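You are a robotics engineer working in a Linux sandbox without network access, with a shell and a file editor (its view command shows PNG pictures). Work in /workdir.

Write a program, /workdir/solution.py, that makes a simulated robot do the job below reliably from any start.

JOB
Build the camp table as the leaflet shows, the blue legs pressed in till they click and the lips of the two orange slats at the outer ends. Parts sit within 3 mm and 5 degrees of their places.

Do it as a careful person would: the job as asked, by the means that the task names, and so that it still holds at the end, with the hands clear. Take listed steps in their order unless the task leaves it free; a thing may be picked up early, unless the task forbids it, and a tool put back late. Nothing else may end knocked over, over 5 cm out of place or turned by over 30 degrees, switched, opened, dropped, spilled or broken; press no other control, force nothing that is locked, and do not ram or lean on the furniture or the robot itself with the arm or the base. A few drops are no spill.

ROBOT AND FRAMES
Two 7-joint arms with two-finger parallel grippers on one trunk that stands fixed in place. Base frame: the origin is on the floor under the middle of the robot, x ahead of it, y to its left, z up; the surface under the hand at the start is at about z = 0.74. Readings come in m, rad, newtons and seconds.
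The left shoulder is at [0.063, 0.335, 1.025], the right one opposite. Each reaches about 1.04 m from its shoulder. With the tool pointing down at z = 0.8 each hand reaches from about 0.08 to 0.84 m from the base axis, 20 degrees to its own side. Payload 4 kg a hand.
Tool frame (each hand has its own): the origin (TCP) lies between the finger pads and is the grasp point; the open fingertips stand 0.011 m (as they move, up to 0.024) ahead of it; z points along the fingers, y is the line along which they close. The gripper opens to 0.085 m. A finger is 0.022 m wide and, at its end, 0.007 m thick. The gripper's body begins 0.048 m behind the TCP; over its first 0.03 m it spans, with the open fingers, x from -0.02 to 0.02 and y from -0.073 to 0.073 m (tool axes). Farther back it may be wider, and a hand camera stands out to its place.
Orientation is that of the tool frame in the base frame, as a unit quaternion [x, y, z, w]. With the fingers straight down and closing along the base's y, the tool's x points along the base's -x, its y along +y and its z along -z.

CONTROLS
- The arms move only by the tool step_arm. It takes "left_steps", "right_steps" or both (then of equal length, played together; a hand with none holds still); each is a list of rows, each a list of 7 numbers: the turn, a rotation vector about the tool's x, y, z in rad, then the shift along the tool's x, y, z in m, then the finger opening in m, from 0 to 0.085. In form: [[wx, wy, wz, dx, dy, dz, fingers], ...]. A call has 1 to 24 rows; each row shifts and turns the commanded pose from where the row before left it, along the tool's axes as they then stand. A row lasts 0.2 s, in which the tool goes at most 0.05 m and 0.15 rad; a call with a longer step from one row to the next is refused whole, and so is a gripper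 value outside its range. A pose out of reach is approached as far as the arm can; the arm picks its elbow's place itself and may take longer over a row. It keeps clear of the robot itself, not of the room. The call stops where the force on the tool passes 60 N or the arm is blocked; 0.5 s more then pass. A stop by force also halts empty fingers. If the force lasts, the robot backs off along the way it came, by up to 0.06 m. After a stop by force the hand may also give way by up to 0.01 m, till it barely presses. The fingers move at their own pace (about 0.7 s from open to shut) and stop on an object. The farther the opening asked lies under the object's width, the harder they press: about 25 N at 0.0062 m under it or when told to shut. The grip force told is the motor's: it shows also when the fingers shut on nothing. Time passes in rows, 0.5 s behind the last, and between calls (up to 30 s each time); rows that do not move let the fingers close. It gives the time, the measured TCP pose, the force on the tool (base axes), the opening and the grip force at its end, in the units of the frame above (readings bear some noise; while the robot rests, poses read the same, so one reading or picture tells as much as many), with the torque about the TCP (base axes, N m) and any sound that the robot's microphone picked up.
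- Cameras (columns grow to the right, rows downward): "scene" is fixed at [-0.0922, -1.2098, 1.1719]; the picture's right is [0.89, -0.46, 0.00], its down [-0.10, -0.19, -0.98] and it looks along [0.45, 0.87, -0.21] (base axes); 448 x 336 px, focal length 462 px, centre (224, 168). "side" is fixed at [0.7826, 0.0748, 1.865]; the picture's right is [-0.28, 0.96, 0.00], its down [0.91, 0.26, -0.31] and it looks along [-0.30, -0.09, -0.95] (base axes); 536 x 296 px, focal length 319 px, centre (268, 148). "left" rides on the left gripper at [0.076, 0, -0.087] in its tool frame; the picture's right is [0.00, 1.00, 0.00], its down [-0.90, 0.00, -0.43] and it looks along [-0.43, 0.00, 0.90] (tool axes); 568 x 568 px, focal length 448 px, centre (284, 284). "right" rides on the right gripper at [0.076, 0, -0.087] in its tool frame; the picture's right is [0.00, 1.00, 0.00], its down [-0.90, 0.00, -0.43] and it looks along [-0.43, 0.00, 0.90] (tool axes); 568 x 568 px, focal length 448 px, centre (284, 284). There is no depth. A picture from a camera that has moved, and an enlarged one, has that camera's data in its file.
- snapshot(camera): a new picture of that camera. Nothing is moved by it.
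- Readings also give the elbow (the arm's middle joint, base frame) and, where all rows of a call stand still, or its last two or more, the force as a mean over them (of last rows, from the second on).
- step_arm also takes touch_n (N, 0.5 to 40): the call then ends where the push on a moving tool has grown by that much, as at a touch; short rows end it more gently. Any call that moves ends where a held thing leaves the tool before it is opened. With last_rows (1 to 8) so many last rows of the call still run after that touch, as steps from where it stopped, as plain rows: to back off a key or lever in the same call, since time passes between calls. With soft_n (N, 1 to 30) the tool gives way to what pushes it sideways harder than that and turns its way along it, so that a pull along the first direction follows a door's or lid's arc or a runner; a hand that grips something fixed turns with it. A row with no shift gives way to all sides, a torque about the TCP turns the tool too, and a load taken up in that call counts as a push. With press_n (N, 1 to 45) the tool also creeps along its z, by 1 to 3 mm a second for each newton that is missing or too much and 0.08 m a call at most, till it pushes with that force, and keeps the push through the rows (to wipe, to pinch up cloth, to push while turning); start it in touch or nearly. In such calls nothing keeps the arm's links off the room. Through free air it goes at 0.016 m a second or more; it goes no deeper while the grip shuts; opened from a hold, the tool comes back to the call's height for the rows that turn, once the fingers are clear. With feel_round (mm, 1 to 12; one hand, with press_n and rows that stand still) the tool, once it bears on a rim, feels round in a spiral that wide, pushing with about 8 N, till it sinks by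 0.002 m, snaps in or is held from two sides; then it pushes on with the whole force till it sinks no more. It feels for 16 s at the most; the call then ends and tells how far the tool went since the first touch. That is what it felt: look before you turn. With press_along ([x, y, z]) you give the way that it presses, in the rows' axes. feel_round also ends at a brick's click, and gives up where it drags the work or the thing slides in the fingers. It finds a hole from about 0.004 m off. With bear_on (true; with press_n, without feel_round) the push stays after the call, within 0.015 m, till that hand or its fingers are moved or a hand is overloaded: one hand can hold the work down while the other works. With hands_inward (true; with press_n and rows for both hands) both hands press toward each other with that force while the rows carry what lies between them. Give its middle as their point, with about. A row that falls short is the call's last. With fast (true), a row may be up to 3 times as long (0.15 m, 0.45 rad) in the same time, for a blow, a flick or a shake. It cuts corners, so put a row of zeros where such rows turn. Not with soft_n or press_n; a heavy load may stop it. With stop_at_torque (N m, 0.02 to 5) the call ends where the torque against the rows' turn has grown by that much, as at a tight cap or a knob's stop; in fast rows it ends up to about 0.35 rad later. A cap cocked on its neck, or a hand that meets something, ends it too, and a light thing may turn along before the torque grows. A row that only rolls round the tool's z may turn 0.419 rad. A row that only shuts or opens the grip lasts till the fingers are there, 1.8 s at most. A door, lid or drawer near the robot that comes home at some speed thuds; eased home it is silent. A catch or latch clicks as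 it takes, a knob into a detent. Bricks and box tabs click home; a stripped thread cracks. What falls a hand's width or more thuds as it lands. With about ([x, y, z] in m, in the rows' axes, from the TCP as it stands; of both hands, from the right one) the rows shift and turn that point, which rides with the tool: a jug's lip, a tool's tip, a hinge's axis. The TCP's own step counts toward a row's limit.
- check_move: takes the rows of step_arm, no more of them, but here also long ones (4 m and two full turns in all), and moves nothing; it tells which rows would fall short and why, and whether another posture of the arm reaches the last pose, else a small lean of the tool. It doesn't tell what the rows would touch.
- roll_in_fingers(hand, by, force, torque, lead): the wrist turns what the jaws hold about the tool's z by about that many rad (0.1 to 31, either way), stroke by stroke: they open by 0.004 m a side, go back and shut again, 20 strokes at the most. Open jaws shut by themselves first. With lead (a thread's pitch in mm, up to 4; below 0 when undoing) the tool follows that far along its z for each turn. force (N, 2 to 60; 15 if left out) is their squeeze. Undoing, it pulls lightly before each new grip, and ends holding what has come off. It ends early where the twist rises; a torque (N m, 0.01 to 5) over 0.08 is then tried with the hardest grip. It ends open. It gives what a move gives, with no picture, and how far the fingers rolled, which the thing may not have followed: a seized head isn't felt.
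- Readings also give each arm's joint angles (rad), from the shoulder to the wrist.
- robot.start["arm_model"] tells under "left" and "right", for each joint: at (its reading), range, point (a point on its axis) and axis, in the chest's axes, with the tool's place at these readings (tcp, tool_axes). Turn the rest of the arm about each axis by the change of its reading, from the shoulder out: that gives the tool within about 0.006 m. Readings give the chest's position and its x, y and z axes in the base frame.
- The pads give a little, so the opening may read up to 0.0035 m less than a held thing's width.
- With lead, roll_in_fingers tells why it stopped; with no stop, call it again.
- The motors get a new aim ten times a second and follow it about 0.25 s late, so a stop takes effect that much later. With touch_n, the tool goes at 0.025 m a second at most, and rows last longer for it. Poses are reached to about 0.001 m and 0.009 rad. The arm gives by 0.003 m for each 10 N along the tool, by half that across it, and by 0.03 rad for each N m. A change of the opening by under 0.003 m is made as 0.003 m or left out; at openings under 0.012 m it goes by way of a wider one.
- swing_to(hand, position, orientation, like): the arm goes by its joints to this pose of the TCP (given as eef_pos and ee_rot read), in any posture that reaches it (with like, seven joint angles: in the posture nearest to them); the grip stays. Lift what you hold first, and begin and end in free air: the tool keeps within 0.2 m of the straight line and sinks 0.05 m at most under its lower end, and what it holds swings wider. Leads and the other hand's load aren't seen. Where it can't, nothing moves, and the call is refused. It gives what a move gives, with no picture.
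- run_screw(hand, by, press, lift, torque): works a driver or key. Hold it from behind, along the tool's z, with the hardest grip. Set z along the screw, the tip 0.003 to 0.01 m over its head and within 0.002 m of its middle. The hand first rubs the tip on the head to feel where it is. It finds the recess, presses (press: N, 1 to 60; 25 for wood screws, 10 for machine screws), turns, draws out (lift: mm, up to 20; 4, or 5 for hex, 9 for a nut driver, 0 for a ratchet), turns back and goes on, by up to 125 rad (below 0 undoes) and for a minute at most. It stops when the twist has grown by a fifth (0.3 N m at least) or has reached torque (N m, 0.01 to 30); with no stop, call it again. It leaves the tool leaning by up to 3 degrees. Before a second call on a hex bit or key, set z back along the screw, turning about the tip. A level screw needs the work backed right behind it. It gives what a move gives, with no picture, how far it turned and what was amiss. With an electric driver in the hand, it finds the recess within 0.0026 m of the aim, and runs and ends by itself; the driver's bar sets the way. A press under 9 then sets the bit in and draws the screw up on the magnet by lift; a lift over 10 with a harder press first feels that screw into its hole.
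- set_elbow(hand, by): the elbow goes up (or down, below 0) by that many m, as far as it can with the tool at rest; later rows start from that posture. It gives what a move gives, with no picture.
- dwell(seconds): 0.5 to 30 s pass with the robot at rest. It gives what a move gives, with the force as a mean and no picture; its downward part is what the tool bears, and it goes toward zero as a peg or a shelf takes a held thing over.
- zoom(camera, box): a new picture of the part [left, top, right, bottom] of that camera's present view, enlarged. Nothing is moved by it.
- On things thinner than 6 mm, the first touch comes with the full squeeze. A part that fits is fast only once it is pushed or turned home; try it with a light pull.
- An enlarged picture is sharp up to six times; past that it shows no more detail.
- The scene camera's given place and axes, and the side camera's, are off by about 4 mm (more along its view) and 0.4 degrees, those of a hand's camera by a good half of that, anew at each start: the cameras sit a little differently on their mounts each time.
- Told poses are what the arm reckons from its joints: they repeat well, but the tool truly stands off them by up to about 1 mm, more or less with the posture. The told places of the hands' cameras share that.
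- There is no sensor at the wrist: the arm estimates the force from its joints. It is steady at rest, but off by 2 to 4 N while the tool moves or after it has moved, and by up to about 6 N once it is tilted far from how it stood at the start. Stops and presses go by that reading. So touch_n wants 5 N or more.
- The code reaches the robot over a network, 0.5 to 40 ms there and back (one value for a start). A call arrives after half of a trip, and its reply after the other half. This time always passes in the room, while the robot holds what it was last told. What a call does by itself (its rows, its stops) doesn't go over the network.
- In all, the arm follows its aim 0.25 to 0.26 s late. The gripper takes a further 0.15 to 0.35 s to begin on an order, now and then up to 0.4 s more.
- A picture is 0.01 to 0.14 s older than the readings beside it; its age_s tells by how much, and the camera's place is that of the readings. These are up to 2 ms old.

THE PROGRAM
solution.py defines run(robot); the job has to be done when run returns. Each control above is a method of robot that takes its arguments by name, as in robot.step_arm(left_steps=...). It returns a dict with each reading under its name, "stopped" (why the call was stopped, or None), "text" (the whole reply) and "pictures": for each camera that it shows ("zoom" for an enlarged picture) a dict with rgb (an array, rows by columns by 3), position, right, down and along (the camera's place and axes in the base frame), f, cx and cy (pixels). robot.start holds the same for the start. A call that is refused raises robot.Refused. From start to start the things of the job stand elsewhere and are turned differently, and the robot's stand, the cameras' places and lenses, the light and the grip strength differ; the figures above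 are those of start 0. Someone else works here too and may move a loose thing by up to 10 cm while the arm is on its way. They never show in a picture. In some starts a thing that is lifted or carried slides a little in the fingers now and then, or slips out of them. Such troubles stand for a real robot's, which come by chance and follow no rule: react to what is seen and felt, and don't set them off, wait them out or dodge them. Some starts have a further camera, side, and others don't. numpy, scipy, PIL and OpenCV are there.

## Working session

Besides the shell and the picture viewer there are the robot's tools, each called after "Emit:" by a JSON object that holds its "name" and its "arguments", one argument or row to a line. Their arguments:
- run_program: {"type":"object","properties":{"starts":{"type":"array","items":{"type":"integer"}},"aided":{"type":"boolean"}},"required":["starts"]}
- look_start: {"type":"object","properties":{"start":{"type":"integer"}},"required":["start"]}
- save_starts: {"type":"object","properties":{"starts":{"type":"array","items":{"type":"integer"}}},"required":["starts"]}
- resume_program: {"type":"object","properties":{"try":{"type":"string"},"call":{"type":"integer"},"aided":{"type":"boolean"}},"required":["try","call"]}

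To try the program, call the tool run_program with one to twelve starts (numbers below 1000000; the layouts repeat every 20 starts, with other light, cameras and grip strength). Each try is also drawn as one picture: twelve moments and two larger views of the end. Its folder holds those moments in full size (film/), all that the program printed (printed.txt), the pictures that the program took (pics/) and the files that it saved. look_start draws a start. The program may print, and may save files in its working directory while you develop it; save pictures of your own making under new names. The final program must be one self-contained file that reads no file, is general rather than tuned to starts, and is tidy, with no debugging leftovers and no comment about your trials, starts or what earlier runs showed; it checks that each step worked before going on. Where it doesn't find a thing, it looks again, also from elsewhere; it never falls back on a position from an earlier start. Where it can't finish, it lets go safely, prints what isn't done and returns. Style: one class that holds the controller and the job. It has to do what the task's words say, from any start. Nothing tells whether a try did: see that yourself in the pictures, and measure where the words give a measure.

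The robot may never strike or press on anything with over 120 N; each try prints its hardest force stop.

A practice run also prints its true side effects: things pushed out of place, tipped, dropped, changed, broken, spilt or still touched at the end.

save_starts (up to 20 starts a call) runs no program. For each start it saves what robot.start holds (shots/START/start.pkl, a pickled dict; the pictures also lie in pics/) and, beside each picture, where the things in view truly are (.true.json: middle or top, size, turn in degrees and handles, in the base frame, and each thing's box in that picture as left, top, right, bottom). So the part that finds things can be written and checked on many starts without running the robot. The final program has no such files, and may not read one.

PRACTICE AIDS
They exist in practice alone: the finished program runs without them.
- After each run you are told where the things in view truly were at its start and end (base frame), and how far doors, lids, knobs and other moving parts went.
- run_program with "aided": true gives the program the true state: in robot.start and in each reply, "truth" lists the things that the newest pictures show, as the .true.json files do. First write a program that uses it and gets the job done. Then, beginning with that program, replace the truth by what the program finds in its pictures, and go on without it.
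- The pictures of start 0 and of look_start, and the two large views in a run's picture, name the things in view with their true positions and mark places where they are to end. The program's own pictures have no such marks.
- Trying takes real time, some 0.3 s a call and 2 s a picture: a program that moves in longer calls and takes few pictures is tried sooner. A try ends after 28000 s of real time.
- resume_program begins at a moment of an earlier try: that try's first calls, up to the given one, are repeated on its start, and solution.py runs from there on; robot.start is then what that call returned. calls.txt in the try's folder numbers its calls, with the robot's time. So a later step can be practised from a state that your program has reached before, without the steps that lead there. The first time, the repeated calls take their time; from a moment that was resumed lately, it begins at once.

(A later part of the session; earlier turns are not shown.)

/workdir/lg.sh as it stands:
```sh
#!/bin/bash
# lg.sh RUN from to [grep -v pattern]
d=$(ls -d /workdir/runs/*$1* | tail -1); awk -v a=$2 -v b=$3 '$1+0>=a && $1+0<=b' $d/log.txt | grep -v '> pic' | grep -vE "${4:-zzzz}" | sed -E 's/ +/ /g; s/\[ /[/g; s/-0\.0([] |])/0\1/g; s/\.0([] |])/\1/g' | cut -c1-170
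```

Emit:
{"name": "run_program", "arguments": {
  "starts": [121,103,124,127,129,130,131,133]
}}

```text
start 121: the program ran to its end; ended at 520 s after 414 calls; force stops 1, the hardest at 75 N; side effects: none; picture: runs/025_start121/film.png
truly, at the start (base frame, m): table spine middle [0.542, -0.038, 0.767], turned -47.0 degrees; black table skid middle [0.768, 0.396, 0.767], turned 87.0 degrees; pegged table rail middle [0.699, 0.006, 0.77], turned -90.0 degrees; black table skid middle [0.804, -0.368, 0.762], turned -100.0 degrees; pegged table rail middle [0.749, 0.006, 0.77], turned -90.0 degrees; bamboo slat middle [0.566, 0.412, 0.769], turned -90.0 degrees; bamboo slat middle [0.566, 0.344, 0.769], turned -90.0 degrees; bamboo slat middle [0.566, 0.276, 0.769], turned -90.0 degrees; bamboo slat middle [0.563, -0.174, 0.769], turned -90.0 degrees; bamboo slat middle [0.562, -0.242, 0.769], turned -90.0 degrees; orange edge slat middle [0.565, 0.208, 0.773], turned -90.0 degrees; orange edge slat middle [0.562, -0.31, 0.773], turned -90.0 degrees; blue table leg middle [0.477, -0.383, 0.813], turned -90.0 degrees; blue table leg middle [0.532, -0.383, 0.813], turned -90.0 degrees; blue table leg middle [0.587, -0.383, 0.813], turned -90.0 degrees; blue table leg middle [0.642, -0.384, 0.813], turned -90.0 degrees
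truly, at the end (base frame, m): table spine middle [0.615, 0.022, 0.767], turned -98.0 degrees; black table skid middle [0.63, 0.127, 0.768], turned 84.0 degrees; pegged table rail middle [0.546, 0.026, 0.855], turned 82.0 degrees; black table skid middle [0.601, -0.084, 0.767], turned -97.0 degrees; pegged table rail middle [0.698, 0.011, 0.837], turned -90.0 degrees; bamboo slat middle [0.567, 0.412, 0.769], turned -90.0 degrees; bamboo slat middle [0.566, 0.344, 0.769], turned -90.0 degrees; bamboo slat middle [0.566, 0.276, 0.769], turned -90.0 degrees; bamboo slat middle [0.563, -0.174, 0.769], turned -90.0 degrees; bamboo slat middle [0.563, -0.242, 0.769], turned -90.0 degrees; orange edge slat middle [0.565, 0.208, 0.773], turned -90.0 degrees; orange edge slat middle [0.562, -0.31, 0.773], turned -90.0 degrees; blue table leg middle [0.531, -0.077, 0.808], turned -67.0 degrees; blue table leg middle [0.67, -0.093, 0.808], turned -68.0 degrees; blue table leg middle [0.56, 0.132, 0.808], turned -36.0 degrees; blue table leg middle [0.699, 0.118, 0.808], turned -66.0 degrees
setback: the spine is no longer where it was
setback: the frame is no longer where it was
setback: the frame is no longer where it was
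setback: the left hand did not get through
setback: the left hand did not get through
setback: the left hand did not get through
setback: the left hand did not get through
not done: rail, bamboo, orange

start 103: the program ran to its end; ended at 1319 s after 978 calls; force stops 0; side effects: none; picture: runs/025_start103/film.png
truly, at the start (base frame, m): table spine middle [0.534, 0.044, 0.767], turned 35.0 degrees; black table skid middle [0.823, 0.437, 0.761], turned -101.0 degrees; pegged table rail middle [0.695, 0.099, 0.77], turned -91.0 degrees; black table skid middle [0.83, -0.196, 0.76], turned -120.0 degrees; pegged table rail middle [0.787, 0.038, 0.749], turned 91.0 degrees; bamboo slat middle [0.565, 0.506, 0.769], turned -91.0 degrees; bamboo slat middle [0.564, 0.438, 0.769], turned -91.0 degrees; bamboo slat middle [0.563, 0.37, 0.769], turned -91.0 degrees; bamboo slat middle [0.558, -0.08, 0.769], turned -91.0 degrees; bamboo slat middle [0.557, -0.148, 0.769], turned -91.0 degrees; orange edge slat middle [0.563, 0.302, 0.773], turned -91.0 degrees; orange edge slat middle [0.556, -0.216, 0.773], turned -91.0 degrees; blue table leg middle [0.47, -0.288, 0.813], turned -91.0 degrees; blue table leg middle [0.525, -0.289, 0.813], turned -91.0 degrees; blue table leg middle [0.58, -0.289, 0.813], turned -91.0 degrees; blue table leg middle [0.635, -0.29, 0.813], turned -91.0 degrees
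truly, at the end (base frame, m): table spine middle [0.536, 0.111, 0.767], turned 89.0 degrees; black table skid middle [0.534, 0.006, 0.767], turned -91.0 degrees; pegged table rail middle [0.467, 0.112, 0.854], turned -91.0 degrees; black table skid middle [0.539, 0.216, 0.767], turned -91.0 degrees; pegged table rail middle [0.607, 0.11, 0.854], turned 89.0 degrees; bamboo slat middle [0.536, 0.027, 0.863], turned -91.0 degrees; bamboo slat middle [0.539, 0.195, 0.863], turned -91.0 degrees; bamboo slat middle [0.538, 0.154, 0.863], turned -91.0 degrees; bamboo slat middle [0.537, 0.111, 0.863], turned -91.0 degrees; bamboo slat middle [0.536, 0.07, 0.863], turned -91.0 degrees; orange edge slat middle [0.539, 0.237, 0.868], turned 89.0 degrees; orange edge slat middle [0.535, -0.015, 0.868], turned -91.0 degrees; blue table leg middle [0.604, 0.005, 0.808], turned -62.0 degrees; blue table leg middle [0.464, 0.007, 0.808], turned -61.0 degrees; blue table leg middle [0.469, 0.218, 0.808], turned -32.0 degrees; slat rest middle [0.564, 0.404, 0.759], turned -91.0 degrees
setback: the bamboo left the left hand
setback: the orange left the left hand
setback: the orange left the right hand
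setback: the left hand missed the orange
setback: the right hand missed the orange
the table is built

start 124: the program ran to its end; ended at 1175 s after 886 calls; force stops 0; side effects: table slat was dropped, not set down; table slat was dropped, not set down; table rail was dropped, not set down; picture: runs/025_start124/film.png
truly, at the start (base frame, m): table spine middle [0.487, -0.141, 0.767], turned -160.0 degrees; black table skid middle [0.722, 0.339, 0.767], turned -102.0 degrees; pegged table rail middle [0.66, -0.072, 0.77], turned -90.0 degrees; black table skid middle [0.753, -0.462, 0.763], turned -54.0 degrees; pegged table rail middle [0.71, -0.072, 0.77], turned -90.0 degrees; bamboo slat middle [0.527, 0.333, 0.769], turned -90.0 degrees; bamboo slat middle [0.527, 0.265, 0.769], turned -90.0 degrees; bamboo slat middle [0.526, 0.197, 0.769], turned -90.0 degrees; bamboo slat middle [0.525, -0.253, 0.769], turned -90.0 degrees; bamboo slat middle [0.525, -0.321, 0.769], turned -90.0 degrees; orange edge slat middle [0.526, 0.129, 0.773], turned -90.0 degrees; orange edge slat middle [0.524, -0.389, 0.773], turned -90.0 degrees; blue table leg middle [0.439, -0.461, 0.813], turned -90.0 degrees; blue table leg middle [0.494, -0.461, 0.813], turned -90.0 degrees; blue table leg middle [0.549, -0.462, 0.813], turned -90.0 degrees; blue table leg middle [0.604, -0.462, 0.813], turned -90.0 degrees
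truly, at the end (base frame, m): table spine middle [0.502, -0.062, 0.767], turned -91.0 degrees; black table skid middle [0.502, -0.167, 0.767], turned 89.0 degrees; pegged table rail middle [0.433, -0.062, 0.854], turned -91.0 degrees; black table skid middle [0.504, 0.043, 0.767], turned -91.0 degrees; pegged table rail middle [0.573, -0.063, 0.854], turned -91.0 degrees; bamboo slat middle [0.502, -0.146, 0.863], turned -90.0 degrees; bamboo slat middle [0.505, 0.021, 0.863], turned -90.0 degrees; bamboo slat middle [0.504, -0.021, 0.863], turned -90.0 degrees; bamboo slat middle [0.503, -0.062, 0.863], turned -90.0 degrees; bamboo slat middle [0.502, -0.104, 0.863], turned -90.0 degrees; orange edge slat middle [0.505, 0.064, 0.868], turned 89.0 degrees; orange edge slat middle [0.502, -0.189, 0.868], turned -90.0 degrees; blue table leg middle [0.574, 0.042, 0.808], turned -30.0 degrees; blue table leg middle [0.572, -0.168, 0.808], turned -31.0 degrees; blue table leg middle [0.432, -0.167, 0.808], turned -31.0 degrees; blue table leg middle [0.434, 0.043, 0.808], turned -31.0 degrees
setback: the skid left the left hand
setback: the rail left the right hand
setback: the rail left the right hand
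setback: the bamboo left the right hand
setback: the orange left the right hand
the table is built

start 127: the program ran to its end; ended at 1094 s after 827 calls; force stops 0; side effects: none; picture: runs/025_start127/film.png
truly, at the start (base frame, m): table spine middle [0.354, -0.017, 0.767], turned 142.0 degrees; black table skid middle [0.606, 0.423, 0.767], turned 162.0 degrees; pegged table rail middle [0.543, 0.019, 0.77], turned -92.0 degrees; black table skid middle [0.646, -0.264, 0.762], turned 84.0 degrees; pegged table rail middle [0.593, 0.018, 0.77], turned -92.0 degrees; bamboo slat middle [0.42, 0.428, 0.769], turned -92.0 degrees; bamboo slat middle [0.418, 0.36, 0.769], turned -92.0 degrees; bamboo slat middle [0.416, 0.292, 0.769], turned -92.0 degrees; bamboo slat middle [0.403, -0.158, 0.769], turned -92.0 degrees; bamboo slat middle [0.401, -0.226, 0.769], turned -92.0 degrees; orange edge slat middle [0.414, 0.224, 0.773], turned -92.0 degrees; orange edge slat middle [0.399, -0.294, 0.773], turned -92.0 degrees; blue table leg middle [0.312, -0.364, 0.813], turned -92.0 degrees; blue table leg middle [0.367, -0.366, 0.813], turned -92.0 degrees; blue table leg middle [0.422, -0.368, 0.813], turned -92.0 degrees; blue table leg middle [0.477, -0.369, 0.813], turned -92.0 degrees
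truly, at the end (base frame, m): table spine middle [0.408, 0.033, 0.767], turned 88.0 degrees; black table skid middle [0.405, -0.072, 0.767], turned 88.0 degrees; pegged table rail middle [0.478, 0.03, 0.854], turned -92.0 degrees; black table skid middle [0.411, 0.138, 0.767], turned 88.0 degrees; pegged table rail middle [0.338, 0.035, 0.854], turned -92.0 degrees; bamboo slat middle [0.406, -0.051, 0.863], turned -92.0 degrees; bamboo slat middle [0.411, 0.116, 0.863], turned -92.0 degrees; bamboo slat middle [0.409, 0.075, 0.863], turned -92.0 degrees; bamboo slat middle [0.408, 0.032, 0.863], turned -92.0 degrees; bamboo slat middle [0.407, -0.009, 0.863], turned -92.0 degrees; orange edge slat middle [0.412, 0.159, 0.868], turned 88.0 degrees; orange edge slat middle [0.405, -0.094, 0.868], turned -92.0 degrees; blue table leg middle [0.335, -0.07, 0.808], turned -33.0 degrees; blue table leg middle [0.475, -0.074, 0.808], turned -65.0 degrees; blue table leg middle [0.341, 0.14, 0.808], turned -33.0 degrees; blue table leg middle [0.481, 0.136, 0.808], turned -52.0 degrees
setback: the rail is no longer where it was
setback: the bamboo left the left hand
setback: the orange left the right hand
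setback: the orange left the right hand
the table is built

start 129: the program ran to its end; ended at 1046 s after 803 calls; force stops 0; side effects: none; picture: runs/025_start129/film.png
truly, at the start (base frame, m): table spine middle [0.309, 0.044, 0.767], turned 119.0 degrees; black table skid middle [0.605, 0.378, 0.752], turned -178.0 degrees; pegged table rail middle [0.5, 0.046, 0.77], turned -92.0 degrees; black table skid middle [0.585, -0.344, 0.752], turned -179.0 degrees; pegged table rail middle [0.55, 0.045, 0.77], turned -92.0 degrees; bamboo slat middle [0.377, 0.455, 0.769], turned -92.0 degrees; bamboo slat middle [0.375, 0.387, 0.769], turned -92.0 degrees; bamboo slat middle [0.373, 0.319, 0.769], turned -92.0 degrees; bamboo slat middle [0.36, -0.131, 0.769], turned -92.0 degrees; bamboo slat middle [0.358, -0.199, 0.769], turned -92.0 degrees; orange edge slat middle [0.371, 0.251, 0.773], turned -92.0 degrees; orange edge slat middle [0.357, -0.267, 0.773], turned -92.0 degrees; blue table leg middle [0.269, -0.338, 0.813], turned -92.0 degrees; blue table leg middle [0.324, -0.339, 0.813], turned -92.0 degrees; blue table leg middle [0.379, -0.341, 0.813], turned -92.0 degrees; blue table leg middle [0.434, -0.342, 0.813], turned -92.0 degrees
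truly, at the end (base frame, m): table spine middle [0.365, 0.058, 0.767], turned 89.0 degrees; black table skid middle [0.364, -0.047, 0.767], turned -91.0 degrees; pegged table rail middle [0.295, 0.06, 0.854], turned -91.0 degrees; black table skid middle [0.367, 0.163, 0.767], turned -91.0 degrees; pegged table rail middle [0.436, 0.057, 0.854], turned -91.0 degrees; bamboo slat middle [0.364, -0.026, 0.863], turned -91.0 degrees; bamboo slat middle [0.368, 0.141, 0.863], turned -91.0 degrees; bamboo slat middle [0.366, 0.1, 0.863], turned -91.0 degrees; bamboo slat middle [0.366, 0.058, 0.863], turned 89.0 degrees; bamboo slat middle [0.364, 0.017, 0.863], turned -91.0 degrees; orange edge slat middle [0.367, 0.184, 0.868], turned 89.0 degrees; orange edge slat middle [0.362, -0.068, 0.868], turned -91.0 degrees; blue table leg middle [0.434, -0.048, 0.808], turned -75.0 degrees; blue table leg middle [0.294, -0.045, 0.808], turned -35.0 degrees; blue table leg middle [0.297, 0.165, 0.808], turned -33.0 degrees; blue table leg middle [0.437, 0.162, 0.808], turned -34.0 degrees
setback: the bamboo left the left hand
setback: the bamboo left the left hand
setback: the orange left the right hand
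setback: the orange left the left hand
the table is built

start 130: the program ran to its end; ended at 1484 s after 895 calls; force stops 0; side effects: table spine on the floor; table skid on the floor; table leg on the floor; table leg on the floor; table rail on the floor; table skid on the floor; picture: runs/025_start130/film.png
truly, at the start (base frame, m): table spine middle [0.501, -0.009, 0.767], turned 56.0 degrees; black table skid middle [0.827, 0.322, 0.761], turned -85.0 degrees; pegged table rail middle [0.688, -0.027, 0.77], turned -92.0 degrees; black table skid middle [0.793, -0.378, 0.752], turned -177.0 degrees; pegged table rail middle [0.738, -0.028, 0.77], turned -92.0 degrees; bamboo slat middle [0.564, 0.381, 0.769], turned -92.0 degrees; bamboo slat middle [0.562, 0.314, 0.769], turned -92.0 degrees; bamboo slat middle [0.56, 0.246, 0.769], turned -92.0 degrees; bamboo slat middle [0.548, -0.204, 0.769], turned -92.0 degrees; bamboo slat middle [0.546, -0.272, 0.769], turned -92.0 degrees; orange edge slat middle [0.558, 0.178, 0.773], turned -92.0 degrees; orange edge slat middle [0.544, -0.34, 0.773], turned -92.0 degrees; blue table leg middle [0.457, -0.411, 0.813], turned -92.0 degrees; blue table leg middle [0.512, -0.412, 0.813], turned -92.0 degrees; blue table leg middle [0.567, -0.414, 0.813], turned -92.0 degrees; blue table leg middle [0.622, -0.415, 0.813], turned -92.0 degrees
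truly, at the end (base frame, m): table spine middle [0.122, -0.449, 0.012], turned 155.0 degrees; black table skid middle [0.227, -0.499, 0.012], turned -27.0 degrees; pegged table rail middle [0.168, -0.498, 0.028], turned -80.0 degrees; black table skid middle [0.016, -0.398, 0.012], turned -26.0 degrees; pegged table rail middle [0.09, -0.251, 0.009], turned 5.0 degrees; bamboo slat middle [0.564, 0.383, 0.769], turned -92.0 degrees; bamboo slat middle [0.675, -0.016, 0.761], turned 179.0 degrees; bamboo slat middle [0.095, -0.153, 0.064], turned 101.0 degrees; bamboo slat middle [0.131, -0.118, 0.052], turned -39.0 degrees; bamboo slat middle [0.546, -0.272, 0.769], turned -92.0 degrees; orange edge slat middle [0.558, 0.179, 0.773], turned -92.0 degrees; orange edge slat middle [0.544, -0.34, 0.773], turned -92.0 degrees; blue table leg middle [0.195, -0.561, 0.053], turned 2.0 degrees; blue table leg middle [0.259, -0.437, 0.053], turned 1.0 degrees; blue table leg middle [-0.015, -0.462, 0.053], turned 33.0 degrees; blue table leg middle [0.046, -0.335, 0.053], turned 2.0 degrees
setback: the bamboo left the left hand
setback: the bamboo left the left hand
setback: the bamboo can't be taken where it lies
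setback: the frame is no longer where it was
setback: the frame is no longer where it was
setback: the frame is no longer where it was
not done: rail, bamboo, orange

start 131: the program ran to its end; ended at 999 s after 781 calls; force stops 0; side effects: none; picture: runs/025_start131/film.png
truly, at the start (base frame, m): table spine middle [0.547, 0.037, 0.767], turned 148.0 degrees; black table skid middle [0.824, 0.388, 0.762], turned -110.0 degrees; pegged table rail middle [0.713, 0.055, 0.77], turned -90.0 degrees; black table skid middle [0.803, -0.303, 0.764], turned 129.0 degrees; pegged table rail middle [0.763, 0.055, 0.77], turned -90.0 degrees; bamboo slat middle [0.579, 0.46, 0.769], turned -90.0 degrees; bamboo slat middle [0.579, 0.392, 0.769], turned -90.0 degrees; bamboo slat middle [0.579, 0.324, 0.769], turned -90.0 degrees; bamboo slat middle [0.578, -0.126, 0.769], turned -90.0 degrees; bamboo slat middle [0.578, -0.194, 0.769], turned -90.0 degrees; orange edge slat middle [0.578, 0.256, 0.773], turned -90.0 degrees; orange edge slat middle [0.578, -0.262, 0.773], turned -90.0 degrees; blue table leg middle [0.493, -0.335, 0.813], turned -90.0 degrees; blue table leg middle [0.548, -0.335, 0.813], turned -90.0 degrees; blue table leg middle [0.603, -0.335, 0.813], turned -90.0 degrees; blue table leg middle [0.658, -0.335, 0.813], turned -90.0 degrees
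truly, at the end (base frame, m): table spine middle [0.552, 0.065, 0.767], turned 91.0 degrees; black table skid middle [0.554, -0.04, 0.767], turned -90.0 degrees; pegged table rail middle [0.482, 0.064, 0.854], turned 91.0 degrees; black table skid middle [0.55, 0.17, 0.767], turned 90.0 degrees; pegged table rail middle [0.622, 0.065, 0.854], turned -89.0 degrees; bamboo slat middle [0.554, -0.019, 0.863], turned -90.0 degrees; bamboo slat middle [0.551, 0.149, 0.863], turned -90.0 degrees; bamboo slat middle [0.551, 0.107, 0.863], turned -90.0 degrees; bamboo slat middle [0.553, 0.064, 0.863], turned -90.0 degrees; bamboo slat middle [0.554, 0.023, 0.863], turned -90.0 degrees; orange edge slat middle [0.55, 0.191, 0.868], turned 90.0 degrees; orange edge slat middle [0.555, -0.062, 0.868], turned -90.0 degrees; blue table leg middle [0.624, -0.04, 0.808], turned -61.0 degrees; blue table leg middle [0.48, 0.169, 0.808], turned -30.0 degrees; blue table leg middle [0.62, 0.17, 0.808], turned -59.0 degrees; blue table leg middle [0.484, -0.041, 0.808], turned -60.0 degrees
setback: the bamboo left the right hand
setback: the bamboo left the right hand
setback: the orange left the right hand
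the table is built

start 133: the program ran to its end; ended at 1232 s after 938 calls; force stops 0; side effects: table rail was dropped, not set down; table rail was dropped, not set down; table slat was dropped, not set down; picture: runs/025_start133/film.png
truly, at the start (base frame, m): table spine middle [0.551, 0.105, 0.767], turned -108.0 degrees; black table skid middle [0.786, 0.41, 0.76], turned 54.0 degrees; pegged table rail middle [0.653, 0.09, 0.77], turned -90.0 degrees; black table skid middle [0.778, -0.208, 0.76], turned 130.0 degrees; pegged table rail middle [0.703, 0.09, 0.77], turned -90.0 degrees; bamboo slat middle [0.518, 0.495, 0.769], turned -90.0 degrees; bamboo slat middle [0.518, 0.427, 0.769], turned -90.0 degrees; bamboo slat middle [0.518, 0.359, 0.769], turned -90.0 degrees; bamboo slat middle [0.518, -0.091, 0.769], turned -90.0 degrees; bamboo slat middle [0.518, -0.159, 0.769], turned -90.0 degrees; orange edge slat middle [0.518, 0.291, 0.773], turned -90.0 degrees; orange edge slat middle [0.518, -0.227, 0.773], turned -90.0 degrees; blue table leg middle [0.433, -0.3, 0.813], turned -90.0 degrees; blue table leg middle [0.488, -0.3, 0.813], turned -90.0 degrees; blue table leg middle [0.543, -0.3, 0.813], turned -90.0 degrees; blue table leg middle [0.598, -0.3, 0.813], turned -90.0 degrees
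truly, at the end (base frame, m): table spine middle [0.494, 0.101, 0.767], turned -89.0 degrees; black table skid middle [0.496, -0.005, 0.767], turned 91.0 degrees; pegged table rail middle [0.424, 0.099, 0.854], turned -89.0 degrees; black table skid middle [0.492, 0.206, 0.767], turned 91.0 degrees; pegged table rail middle [0.564, 0.102, 0.854], turned -89.0 degrees; bamboo slat middle [0.497, 0.017, 0.863], turned -89.0 degrees; bamboo slat middle [0.492, 0.184, 0.863], turned -89.0 degrees; bamboo slat middle [0.494, 0.142, 0.863], turned -89.0 degrees; bamboo slat middle [0.494, 0.1, 0.863], turned -89.0 degrees; bamboo slat middle [0.495, 0.058, 0.863], turned -89.0 degrees; orange edge slat middle [0.492, 0.227, 0.868], turned 91.0 degrees; orange edge slat middle [0.497, -0.025, 0.868], turned -89.0 degrees; blue table leg middle [0.426, -0.006, 0.808], turned -59.0 degrees; blue table leg middle [0.566, -0.004, 0.808], turned -59.0 degrees; blue table leg middle [0.422, 0.204, 0.808], turned -29.0 degrees; blue table leg middle [0.562, 0.208, 0.808], turned -29.0 degrees
setback: the skid is no longer where it was
setback: the rail left the left hand
setback: the rail left the left hand
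setback: the bamboo left the left hand
setback: the bamboo left the left hand
setback: the bamboo left the left hand
the table is built
```

```bash
cd /workdir; ./lg.sh 025_start121 0 3000 | grep -E 'SETBACK|DROP|END|SHORT|REFUSED|fill|take (left|right)|WAYOUT|square' | cut -c1-150 | tail -32; echo;  ./lg.sh 025_start130 0 3000 | grep -E 'SETBACK|DROP|END|SHORT|REFUSED|fill|take (left|right)|WAYOUT|square|shove|shift_as' | cut -c1-150 | tail -32
```

```text
 35 fill (spine,0) t=118 clock=51
 35 take left spine[541.7 -38.5 767|-0.5 0 -46.7] way[0 0 13.6|180 0 0]64 
 41 SETBACK the spine is no longer where it was
 55 fill (spine,0) t=149 clock=100
 55 take left spine[537 47 766.6|-0.6 0.3 -55.7] way[0 0 13.6|180 0 0]64 
 78 fill (skid,1) t=164 clock=135
 78 take left skid[768.7 395.1 766.4|-0.3 0.2 -3.3] way[-32 0 16.1|180 0 0]38 
 121 fill (skid,-1) t=193 clock=177
 122 take right skid[803.2 -367.9 762|-2.3 7.5 -10.5] way[-36.2 0 17|180 -15 0]38 
 154 fill (leg,(1,1)) t=214 clock=213
 154 take right leg[641.6 -383.4 765.1|0.4 -0.4 0] way[0 0 59|180 -12 0]34 
 192 fill (leg,(1,-1)) t=242 clock=254
 192 take right leg[586.1 -383.3 765.3|0.1 -0.1 0] way[0 0 59|180 0 0]34 
 229 fill (leg,(-1,1)) t=270 clock=296
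 229 take right leg[530.6 -383.1 765.4|0.1 0.2 0] way[0 0 59|180 0 0]34 
 266 fill (leg,(-1,-1)) t=297 clock=336
 266 take right leg[475.6 -382.9 765.3|0 0.2 0] way[0 0 59|180 0 0]34 
 295 fill (rail,-1) t=319 clock=370
 308 take left rail[699.1 5.7 763.8|0.8 -0.2 -90.3] way[-4.2 0 18.5|180 15 180]38 
 343 fill (rail,1) t=359 clock=428
 355 take left rail[749.2 5.5 763.8|0.8 -0.1 -90.3] way[-10.9 0 16.7|180 42 180]38 
 390 SETBACK the frame is no longer where it was
 392 fill (rail,1) t=401 clock=486
 395 SETBACK the frame is no longer where it was
 399 SETBACK the left hand did not get through
 402 SETBACK the left hand did not get through
 405 SETBACK the left hand did not get through
 408 SETBACK the left hand did not get through
 414 END t=449

 254 fill (leg,(-1,-1)) t=294 clock=337
 254 take right leg[456.7 -410.4 765.5|0.2 0.2 0] way[0 0 59|180 0 0]34 
 280 fill (rail,-1) t=315 clock=370
 292 take right rail[687.9 -26.7 764|0.2 -0.3 -91.5] way[4.2 0 18.5|180 15 0]38 
 329 fill (rail,1) t=359 clock=425
 341 take right rail[738 -28.1 763.7|-0.9 0.3 88.5] way[-29.2 0 18|180 30 180]38 
 379 fill (bamboo,0) t=402 clock=480
 379 take right bamboo[548.1 -203.7 769.5|0.2 0 -1.6] way[0 0 21.5|180 0 0]58 
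 418 fill (bamboo,1) t=442 clock=522
 419 take left bamboo[559.9 246.1 769|0 0.2 -1.6] way[0 0 21.5|180 0 0]58 
 429 DROP bamboo row 9 of 10
 433 SETBACK the bamboo left the left hand
 460 fill (bamboo,2) t=485 clock=580
 460 take left bamboo[562 314.5 769|0.5 0.2 -1.5] way[0 0 21.5|180 0 0]58 
 470 DROP bamboo row 8 of 11
 474 SETBACK the bamboo left the left hand
 488 fill (bamboo,2) t=524 clock=614
 488 shift_aside bamboo[540.7 126.6 761|-1 -0.2 -0.6] [534.1 73.6 871|0 0 0.2] 
 488 shove bamboo[540.7 126.6 761|-1 -0.2 -0.6] 
 507 shift_aside bamboo[464.7 123.1 761|-0.7 -0.1 3.1] [534.1 73.6 871|0 0 0.2] 
 507 shove bamboo[464.7 123.1 761|-0.7 -0.1 3.1] 
 507 SETBACK the bamboo can't be taken where it lies
 619 fill (rail,-1) t=1288 clock=935
 619 shift_aside bamboo[464.6 123.1 760.7|-0.2 0.1 3.1] 
 622 take left bamboo[464.6 123.1 760.7|-0.2 0.1 3.1] way[-40 0 21.5|180 0 0]58 
 631 WAYOUT [0. 0. 1. -11.2 10. 1. -11.2 10. 21. ] t0.3
 655 SETBACK the frame is no longer where it was
 761 fill (rail,-1) t=1723 clock=1198
 775 SETBACK the frame is no longer where it was
 882 fill (rail,-1) t=2175 clock=1433
 894 SETBACK the frame is no longer where it was
 895 END t=2208
```

```bash
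cd /workdir; ./lg.sh 025_start121 355 414 'sfit|weight' | cut -c1-160 | tail -90
```

```text
 358 fit rail v1 [749.5 5.5 763.7|0.8 -0.2 -90.2] d [0.3 0.1 -0.1] 0.2 n517 s0.46 x0.36 
 359 > l 2 [748.4 43.1 810.2|179.2 42.7 89.4] F [-1. -1.5 -3.7] w 37.6 q7 -1.37 
 361 fit rail v1 [749.3 4.4 763.8|0.7 -0.1 -90.2] d [-0.2 -1.2 0.1] 0.1 n399 s0.38 x0.16 
 361 fit rail v2 [749.4 5.2 763.7|0.9 -0.2 -90.2] d [0.1 0.9 -0.1] 0.2 n910 s0.40 x0.24 
 361 fit rail v2 [749.4 5.5 763.8|1 -0.2 -90.2] d [0. 0.2 0.1] 0 n906 s0.40 x0.24 
 361 fit rail v2 [756.9 5.9 762.8|90.9 0.4 -88.3] d [7.5 0.7 -0.9] 2 n631 s0.14 x0.02 BAD
 361 fit rail v2 [749.4 6.5 764.2|-179.1 0.1 -90.1] d [-0. 1.3 0.4] 0.3 n231 s0.44 x0.57 
 361 fit rail v2 [743.3 6.7 763.4|-89 -0.3 -89.7] d [-6.1 1.4 -0.3] 0.5 n995 s0.21 x0.03 BAD
 362 > l 1 [749.1 38.1 804.2|179.1 42.6 89.4] F [-1. -1.3 -3. ] w 37.6 q7 -1.38 
 363 > l 4 [749.3 15.7 779.7|179.3 42.6 89.5] F [-0.7 -2.2 -2.5] w 37.6 q7 -1.38 
 364 > l 1 [749.3 15.5 780.8|179.2 42.5 89.5] F [-1. -0.5 -1.1] w 18 q7 -1.39 
 364 take = True
 365 > l 3 [749.1 15.9 810.4|179.2 42.5 89.5] F [-0.2 -2.1 -3.6] w 18 q7 -1.42 
 365 insert left (rail,1) [0 0 0|0 0 180] 
 365 line_up left (rail,1) [0 0 0|0 0 180] [0. 0. 23.] 
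 366 > l 7 [609.3 27.5 912.2|180 42.3 90.4] F [-2. -0.7 -3.6] w 18 q7 -1.27 
 368 fit rail v1 [609.4 16.8 895.2|-0.5 0.4 -89.9] d [0. 0.4 -0.1] 0.8 n234 s0.34 x0.16 
 368 fit spine+7 v1 [539.6 16.6 767.5|0 0 90.5] d [1.1 2. -0. ] 0.1 n529 s0.46 x0.48 
 369 > l 1 [609.9 29.4 893.2|179.2 42.8 90.2] F [-1.1 -1.8 -3.4] w 18 q7 -1.22 
 370 > l 1 [609.6 29 887.5|179.3 42.8 90.3] F [-0.6 -1.6 -3.4] w 18 q7 -1.20 
 372 fit rail v1 [610 18.1 871|-0.3 0 -89.5] d [-0.1 -0.2 0.2] 0.4 n233 s0.33 x0.13 
 372 fit spine+7 v2 [539.5 15.6 767.5|0 0 90.3] d [-0. -1. -0.] 0.2 n1192 s0.43 x0.46 
 373 > l 1 [608.9 28.4 888.1|179.3 42.7 90.2] F [-0.4 -1.2 -2.6] w 18 q7 -1.20 
 375 fit rail v1 [609 20.6 857.9|-0.4 9.6 -89.2] d [0. 3.2 -13.7] 9.6 n59 s0.73 x0.09 
 375 fit spine+7 v2 [539.6 16.5 767.5|0 0 90.4] d [0. 0.9 0. ] 0.1 n631 s0.46 x0.46 
 376 > l 3 [609.9 30.9 899.2|178.7 52.5 89.2] F [-1.7 -1.9 -3.8] w 18 q7 -1.03 
 378 fit rail v1 [610.4 18.7 868.4|0 0.8 -89.8] d [0.1 0.7 -2.3] 1.1 n57 s0.68 x0.00 
 378 fit spine+7 v2 [539.6 16.6 767.5|0 0 90.5] d [0. 0.2 0. ] 0 n529 s0.46 x0.48 
 379 > l 1 [609.9 30.7 901.7|179 53.6 89.8] F [0.9 -1.6 -4.2] w 18 q7 -1.02 
 381 fit rail v1 [609.9 16.5 873.2|-0.4 -1.3 -89.4] d [-0.1 -1.5 2.3] 1.1 n59 s0.67 x0.07 
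 381 fit spine+7 v2 [539.6 16.6 767.5|0 0 90.5] d [0. 0. 0.] 0 n529 s0.46 x0.48 
 382 > l 1 [610.4 31.6 899.3|178.6 52.4 89.4] F [-0.5 -1.1 -3.4] w 18 q7 -1.03 
 382 feed left [-0. -0. -1000.] 0.013 0.01 
 383 > l 5 [609.9 31.9 886.3|178.6 52.4 89.4] F [-0.9 -2.2 -2.9] w 18 q7 -1.00 
 384 > l 3 [610.1 32 879.1|178.3 51.8 89.2] F [-1.6 -1.5 0. ] w 18 q7 -1.00 
 384 feed = True
 386 fit rail v1 [610.6 17.3 855.3|0 -1.7 -89.3] d [-0.2 -1.3 5.2] 2.3 n65 s0.67 x0.55 
 387 > l 4 [609.5 33 899|178.7 52.7 89.5] F [-0.2 -1.3 -4.9] w 18 q7 -1.03 
 387 line_up left (rail,1) [0 0 0|0 0 180] [0. 0. 23.] 
 388 > l 1 [609.9 33 920.7|178.6 50.4 89.4] F [-0.9 -0.3 -7.5] w 18 q7 -1.11 
 390 fit rail v1 [610.2 18.8 896.8|-0.6 -0.2 -89.5] d [-0.1 -0.1 -0. ] 0.6 n61 s0.72 x0.10 
 390 fit spine+7 v1 [539.6 16.6 767.5|0 0 90.5] d [0. 0. 0.] 0 n0 s0.00 x0.00 BAD
 390 fit spine+7 v1 [539.6 16.6 767.5|0 0 90.5] d [0. 0. 0.] 0 n0 s0.00 x0.00 BAD
 390 SETBACK the frame is no longer where it was
 390 withdraw 
 391 > l 1 [610 33 921|178.6 50.4 89.4] F [-0.9 -0.2 -7.3] w 18 q7 -1.11 
 392 > l 3 [609.9 32.6 959.7|178.3 50.2 89.1] F [-0.5 -0.5 -7.9] w 18 q7 -1.19 
 392 fill (rail,1) t=401 clock=486
 392 insert left (rail,1) [0 0 0|0 0 180] 
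 392 line_up left (rail,1) [0 0 0|0 0 180] [0. 0. 23.] 
 393 > l 2 [608.4 32.2 919.1|178.1 50.3 88.7] F [-2.2 -1.8 -6.1] w 18 q7 -1.10 
 395 fit rail v1 [608.9 16.8 895|-0.3 -0.1 -89.3] d [0. -1.3 -0. ] 0.4 n86 s0.53 x0.38 
 395 fit spine+7 v1 [539.6 16.6 767.5|0 0 90.5] d [0. 0. 0.] 0 n0 s0.00 x0.00 BAD
 395 fit spine+7 v1 [539.6 16.6 767.5|0 0 90.5] d [0. 0. 0.] 0 n0 s0.00 x0.00 BAD
 395 SETBACK the frame is no longer where it was
 395 withdraw 
 396 > l 1 [608.4 32.2 919|178.1 50.2 88.7] F [-2.4 -2.1 -6.4] w 18 q7 -1.10 
 397 > l 3 [608.4 31.5 958.9|177.5 49.9 88.3] F [-0.9 -2.3 -7.6] w 18 q7 -1.18 
 397 lay_aside left 
 397 set_down left [690 15 764.5|0 0 -90.4] 
 398 > l 4 [693.2 27.2 862.3|177.4 46.3 88] F [-7.6 -2.4 27.2] w 18 q7 -1.24 
 399 SETBACK the left hand did not get through
 399 withdraw 
 400 > l 1 [693.6 27.3 862.3|177.3 46.2 88] F [-6.8 -2.6 26.7] w 18 q7 -1.24 
 401 > l 3 [690.5 32.3 877.9|177.7 50 87.4] F [-0.4 -1.7 -3.6] w 18 q7 -1.20 
 401 lay_aside left 
 401 set_down left [690 15 764.5|0 0 -90.4] 
 402 > l 3 [697.5 30.5 860.3|174.9 44.6 86.8] F [-1.3 -1. 0.3] w 18 q7 -1.23 in row 3 (left hand): the force on the tool passed its limit a 
 402 SETBACK the left hand did not get through
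 402 withdraw 
 403 > l 1 [697.8 29.3 861.2|174.6 45.1 86.3] F [-1.7 -1. -0.3] w 18 q7 -1.22 
 404 > l 3 [697.5 28.8 900.5|174.7 45.5 86.1] F [-0.2 -0.5 -3.5] w 18 q7 -1.27 
 404 lay_aside left 
 404 set_down left [690 15 764.5|0 0 -90.4] 
 405 > l 3 [699.7 28 859.8|175 44.3 86.6] F [-2.9 -0.3 -0.2] w 18 q7 -1.24 in row 3 (left hand): the arm was blocked; the commanded pose 
 405 SETBACK the left hand did not get through
 405 withdraw 
 406 > l 1 [699.5 26.7 860.2|174.7 44.5 86.3] F [-1.2 -0.8 0.4] w 18 q7 -1.23 
 407 > l 3 [699.2 26.2 899.7|174.8 44.8 86.3] F [-1. -0.7 -3.4] w 18 q7 -1.29 
 407 lay_aside left 
 407 set_down left [690 15 764.5|0 0 -90.4] 
 408 > l 3 [698.9 28.7 858.9|175.3 43.8 87] F [-1.3 -0.9 -0.4] w 18 q7 -1.25 in row 3 (left hand): the arm was blocked; the commanded pose 
 408 SETBACK the left hand did not get through
 409 > l 6 [698.8 27.3 858.7|175.3 43.7 87.1] F [-1. -1. -1.8] w 18 q7 -1.25 in row 1 (left hand): the force on the tool changed by as much 
 409 let_go left 
 410 > l 1 [698.7 27.4 859.2|175.3 43.9 86.7] F [-1.9 -1.4 -0.6] w 28 q7 -1.25 
 411 > l 2 [696.4 54.5 886.7|175.2 44.1 86.8] F [-1. -0.6 -2.8] w 28 q7 -1.25 
 412 > l 19 [362.2 523.1 1014.5|179.2 -0.1 16.8] F [1.1 -1.7 -0.5] w 28 q7 0.31 
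 414 > l 1 [361 520.6 1020.3|179.9 0.1 16.9] F [0.7 -0.5 -1.8] w 28 q7 0.29 
 414 END t=449
```

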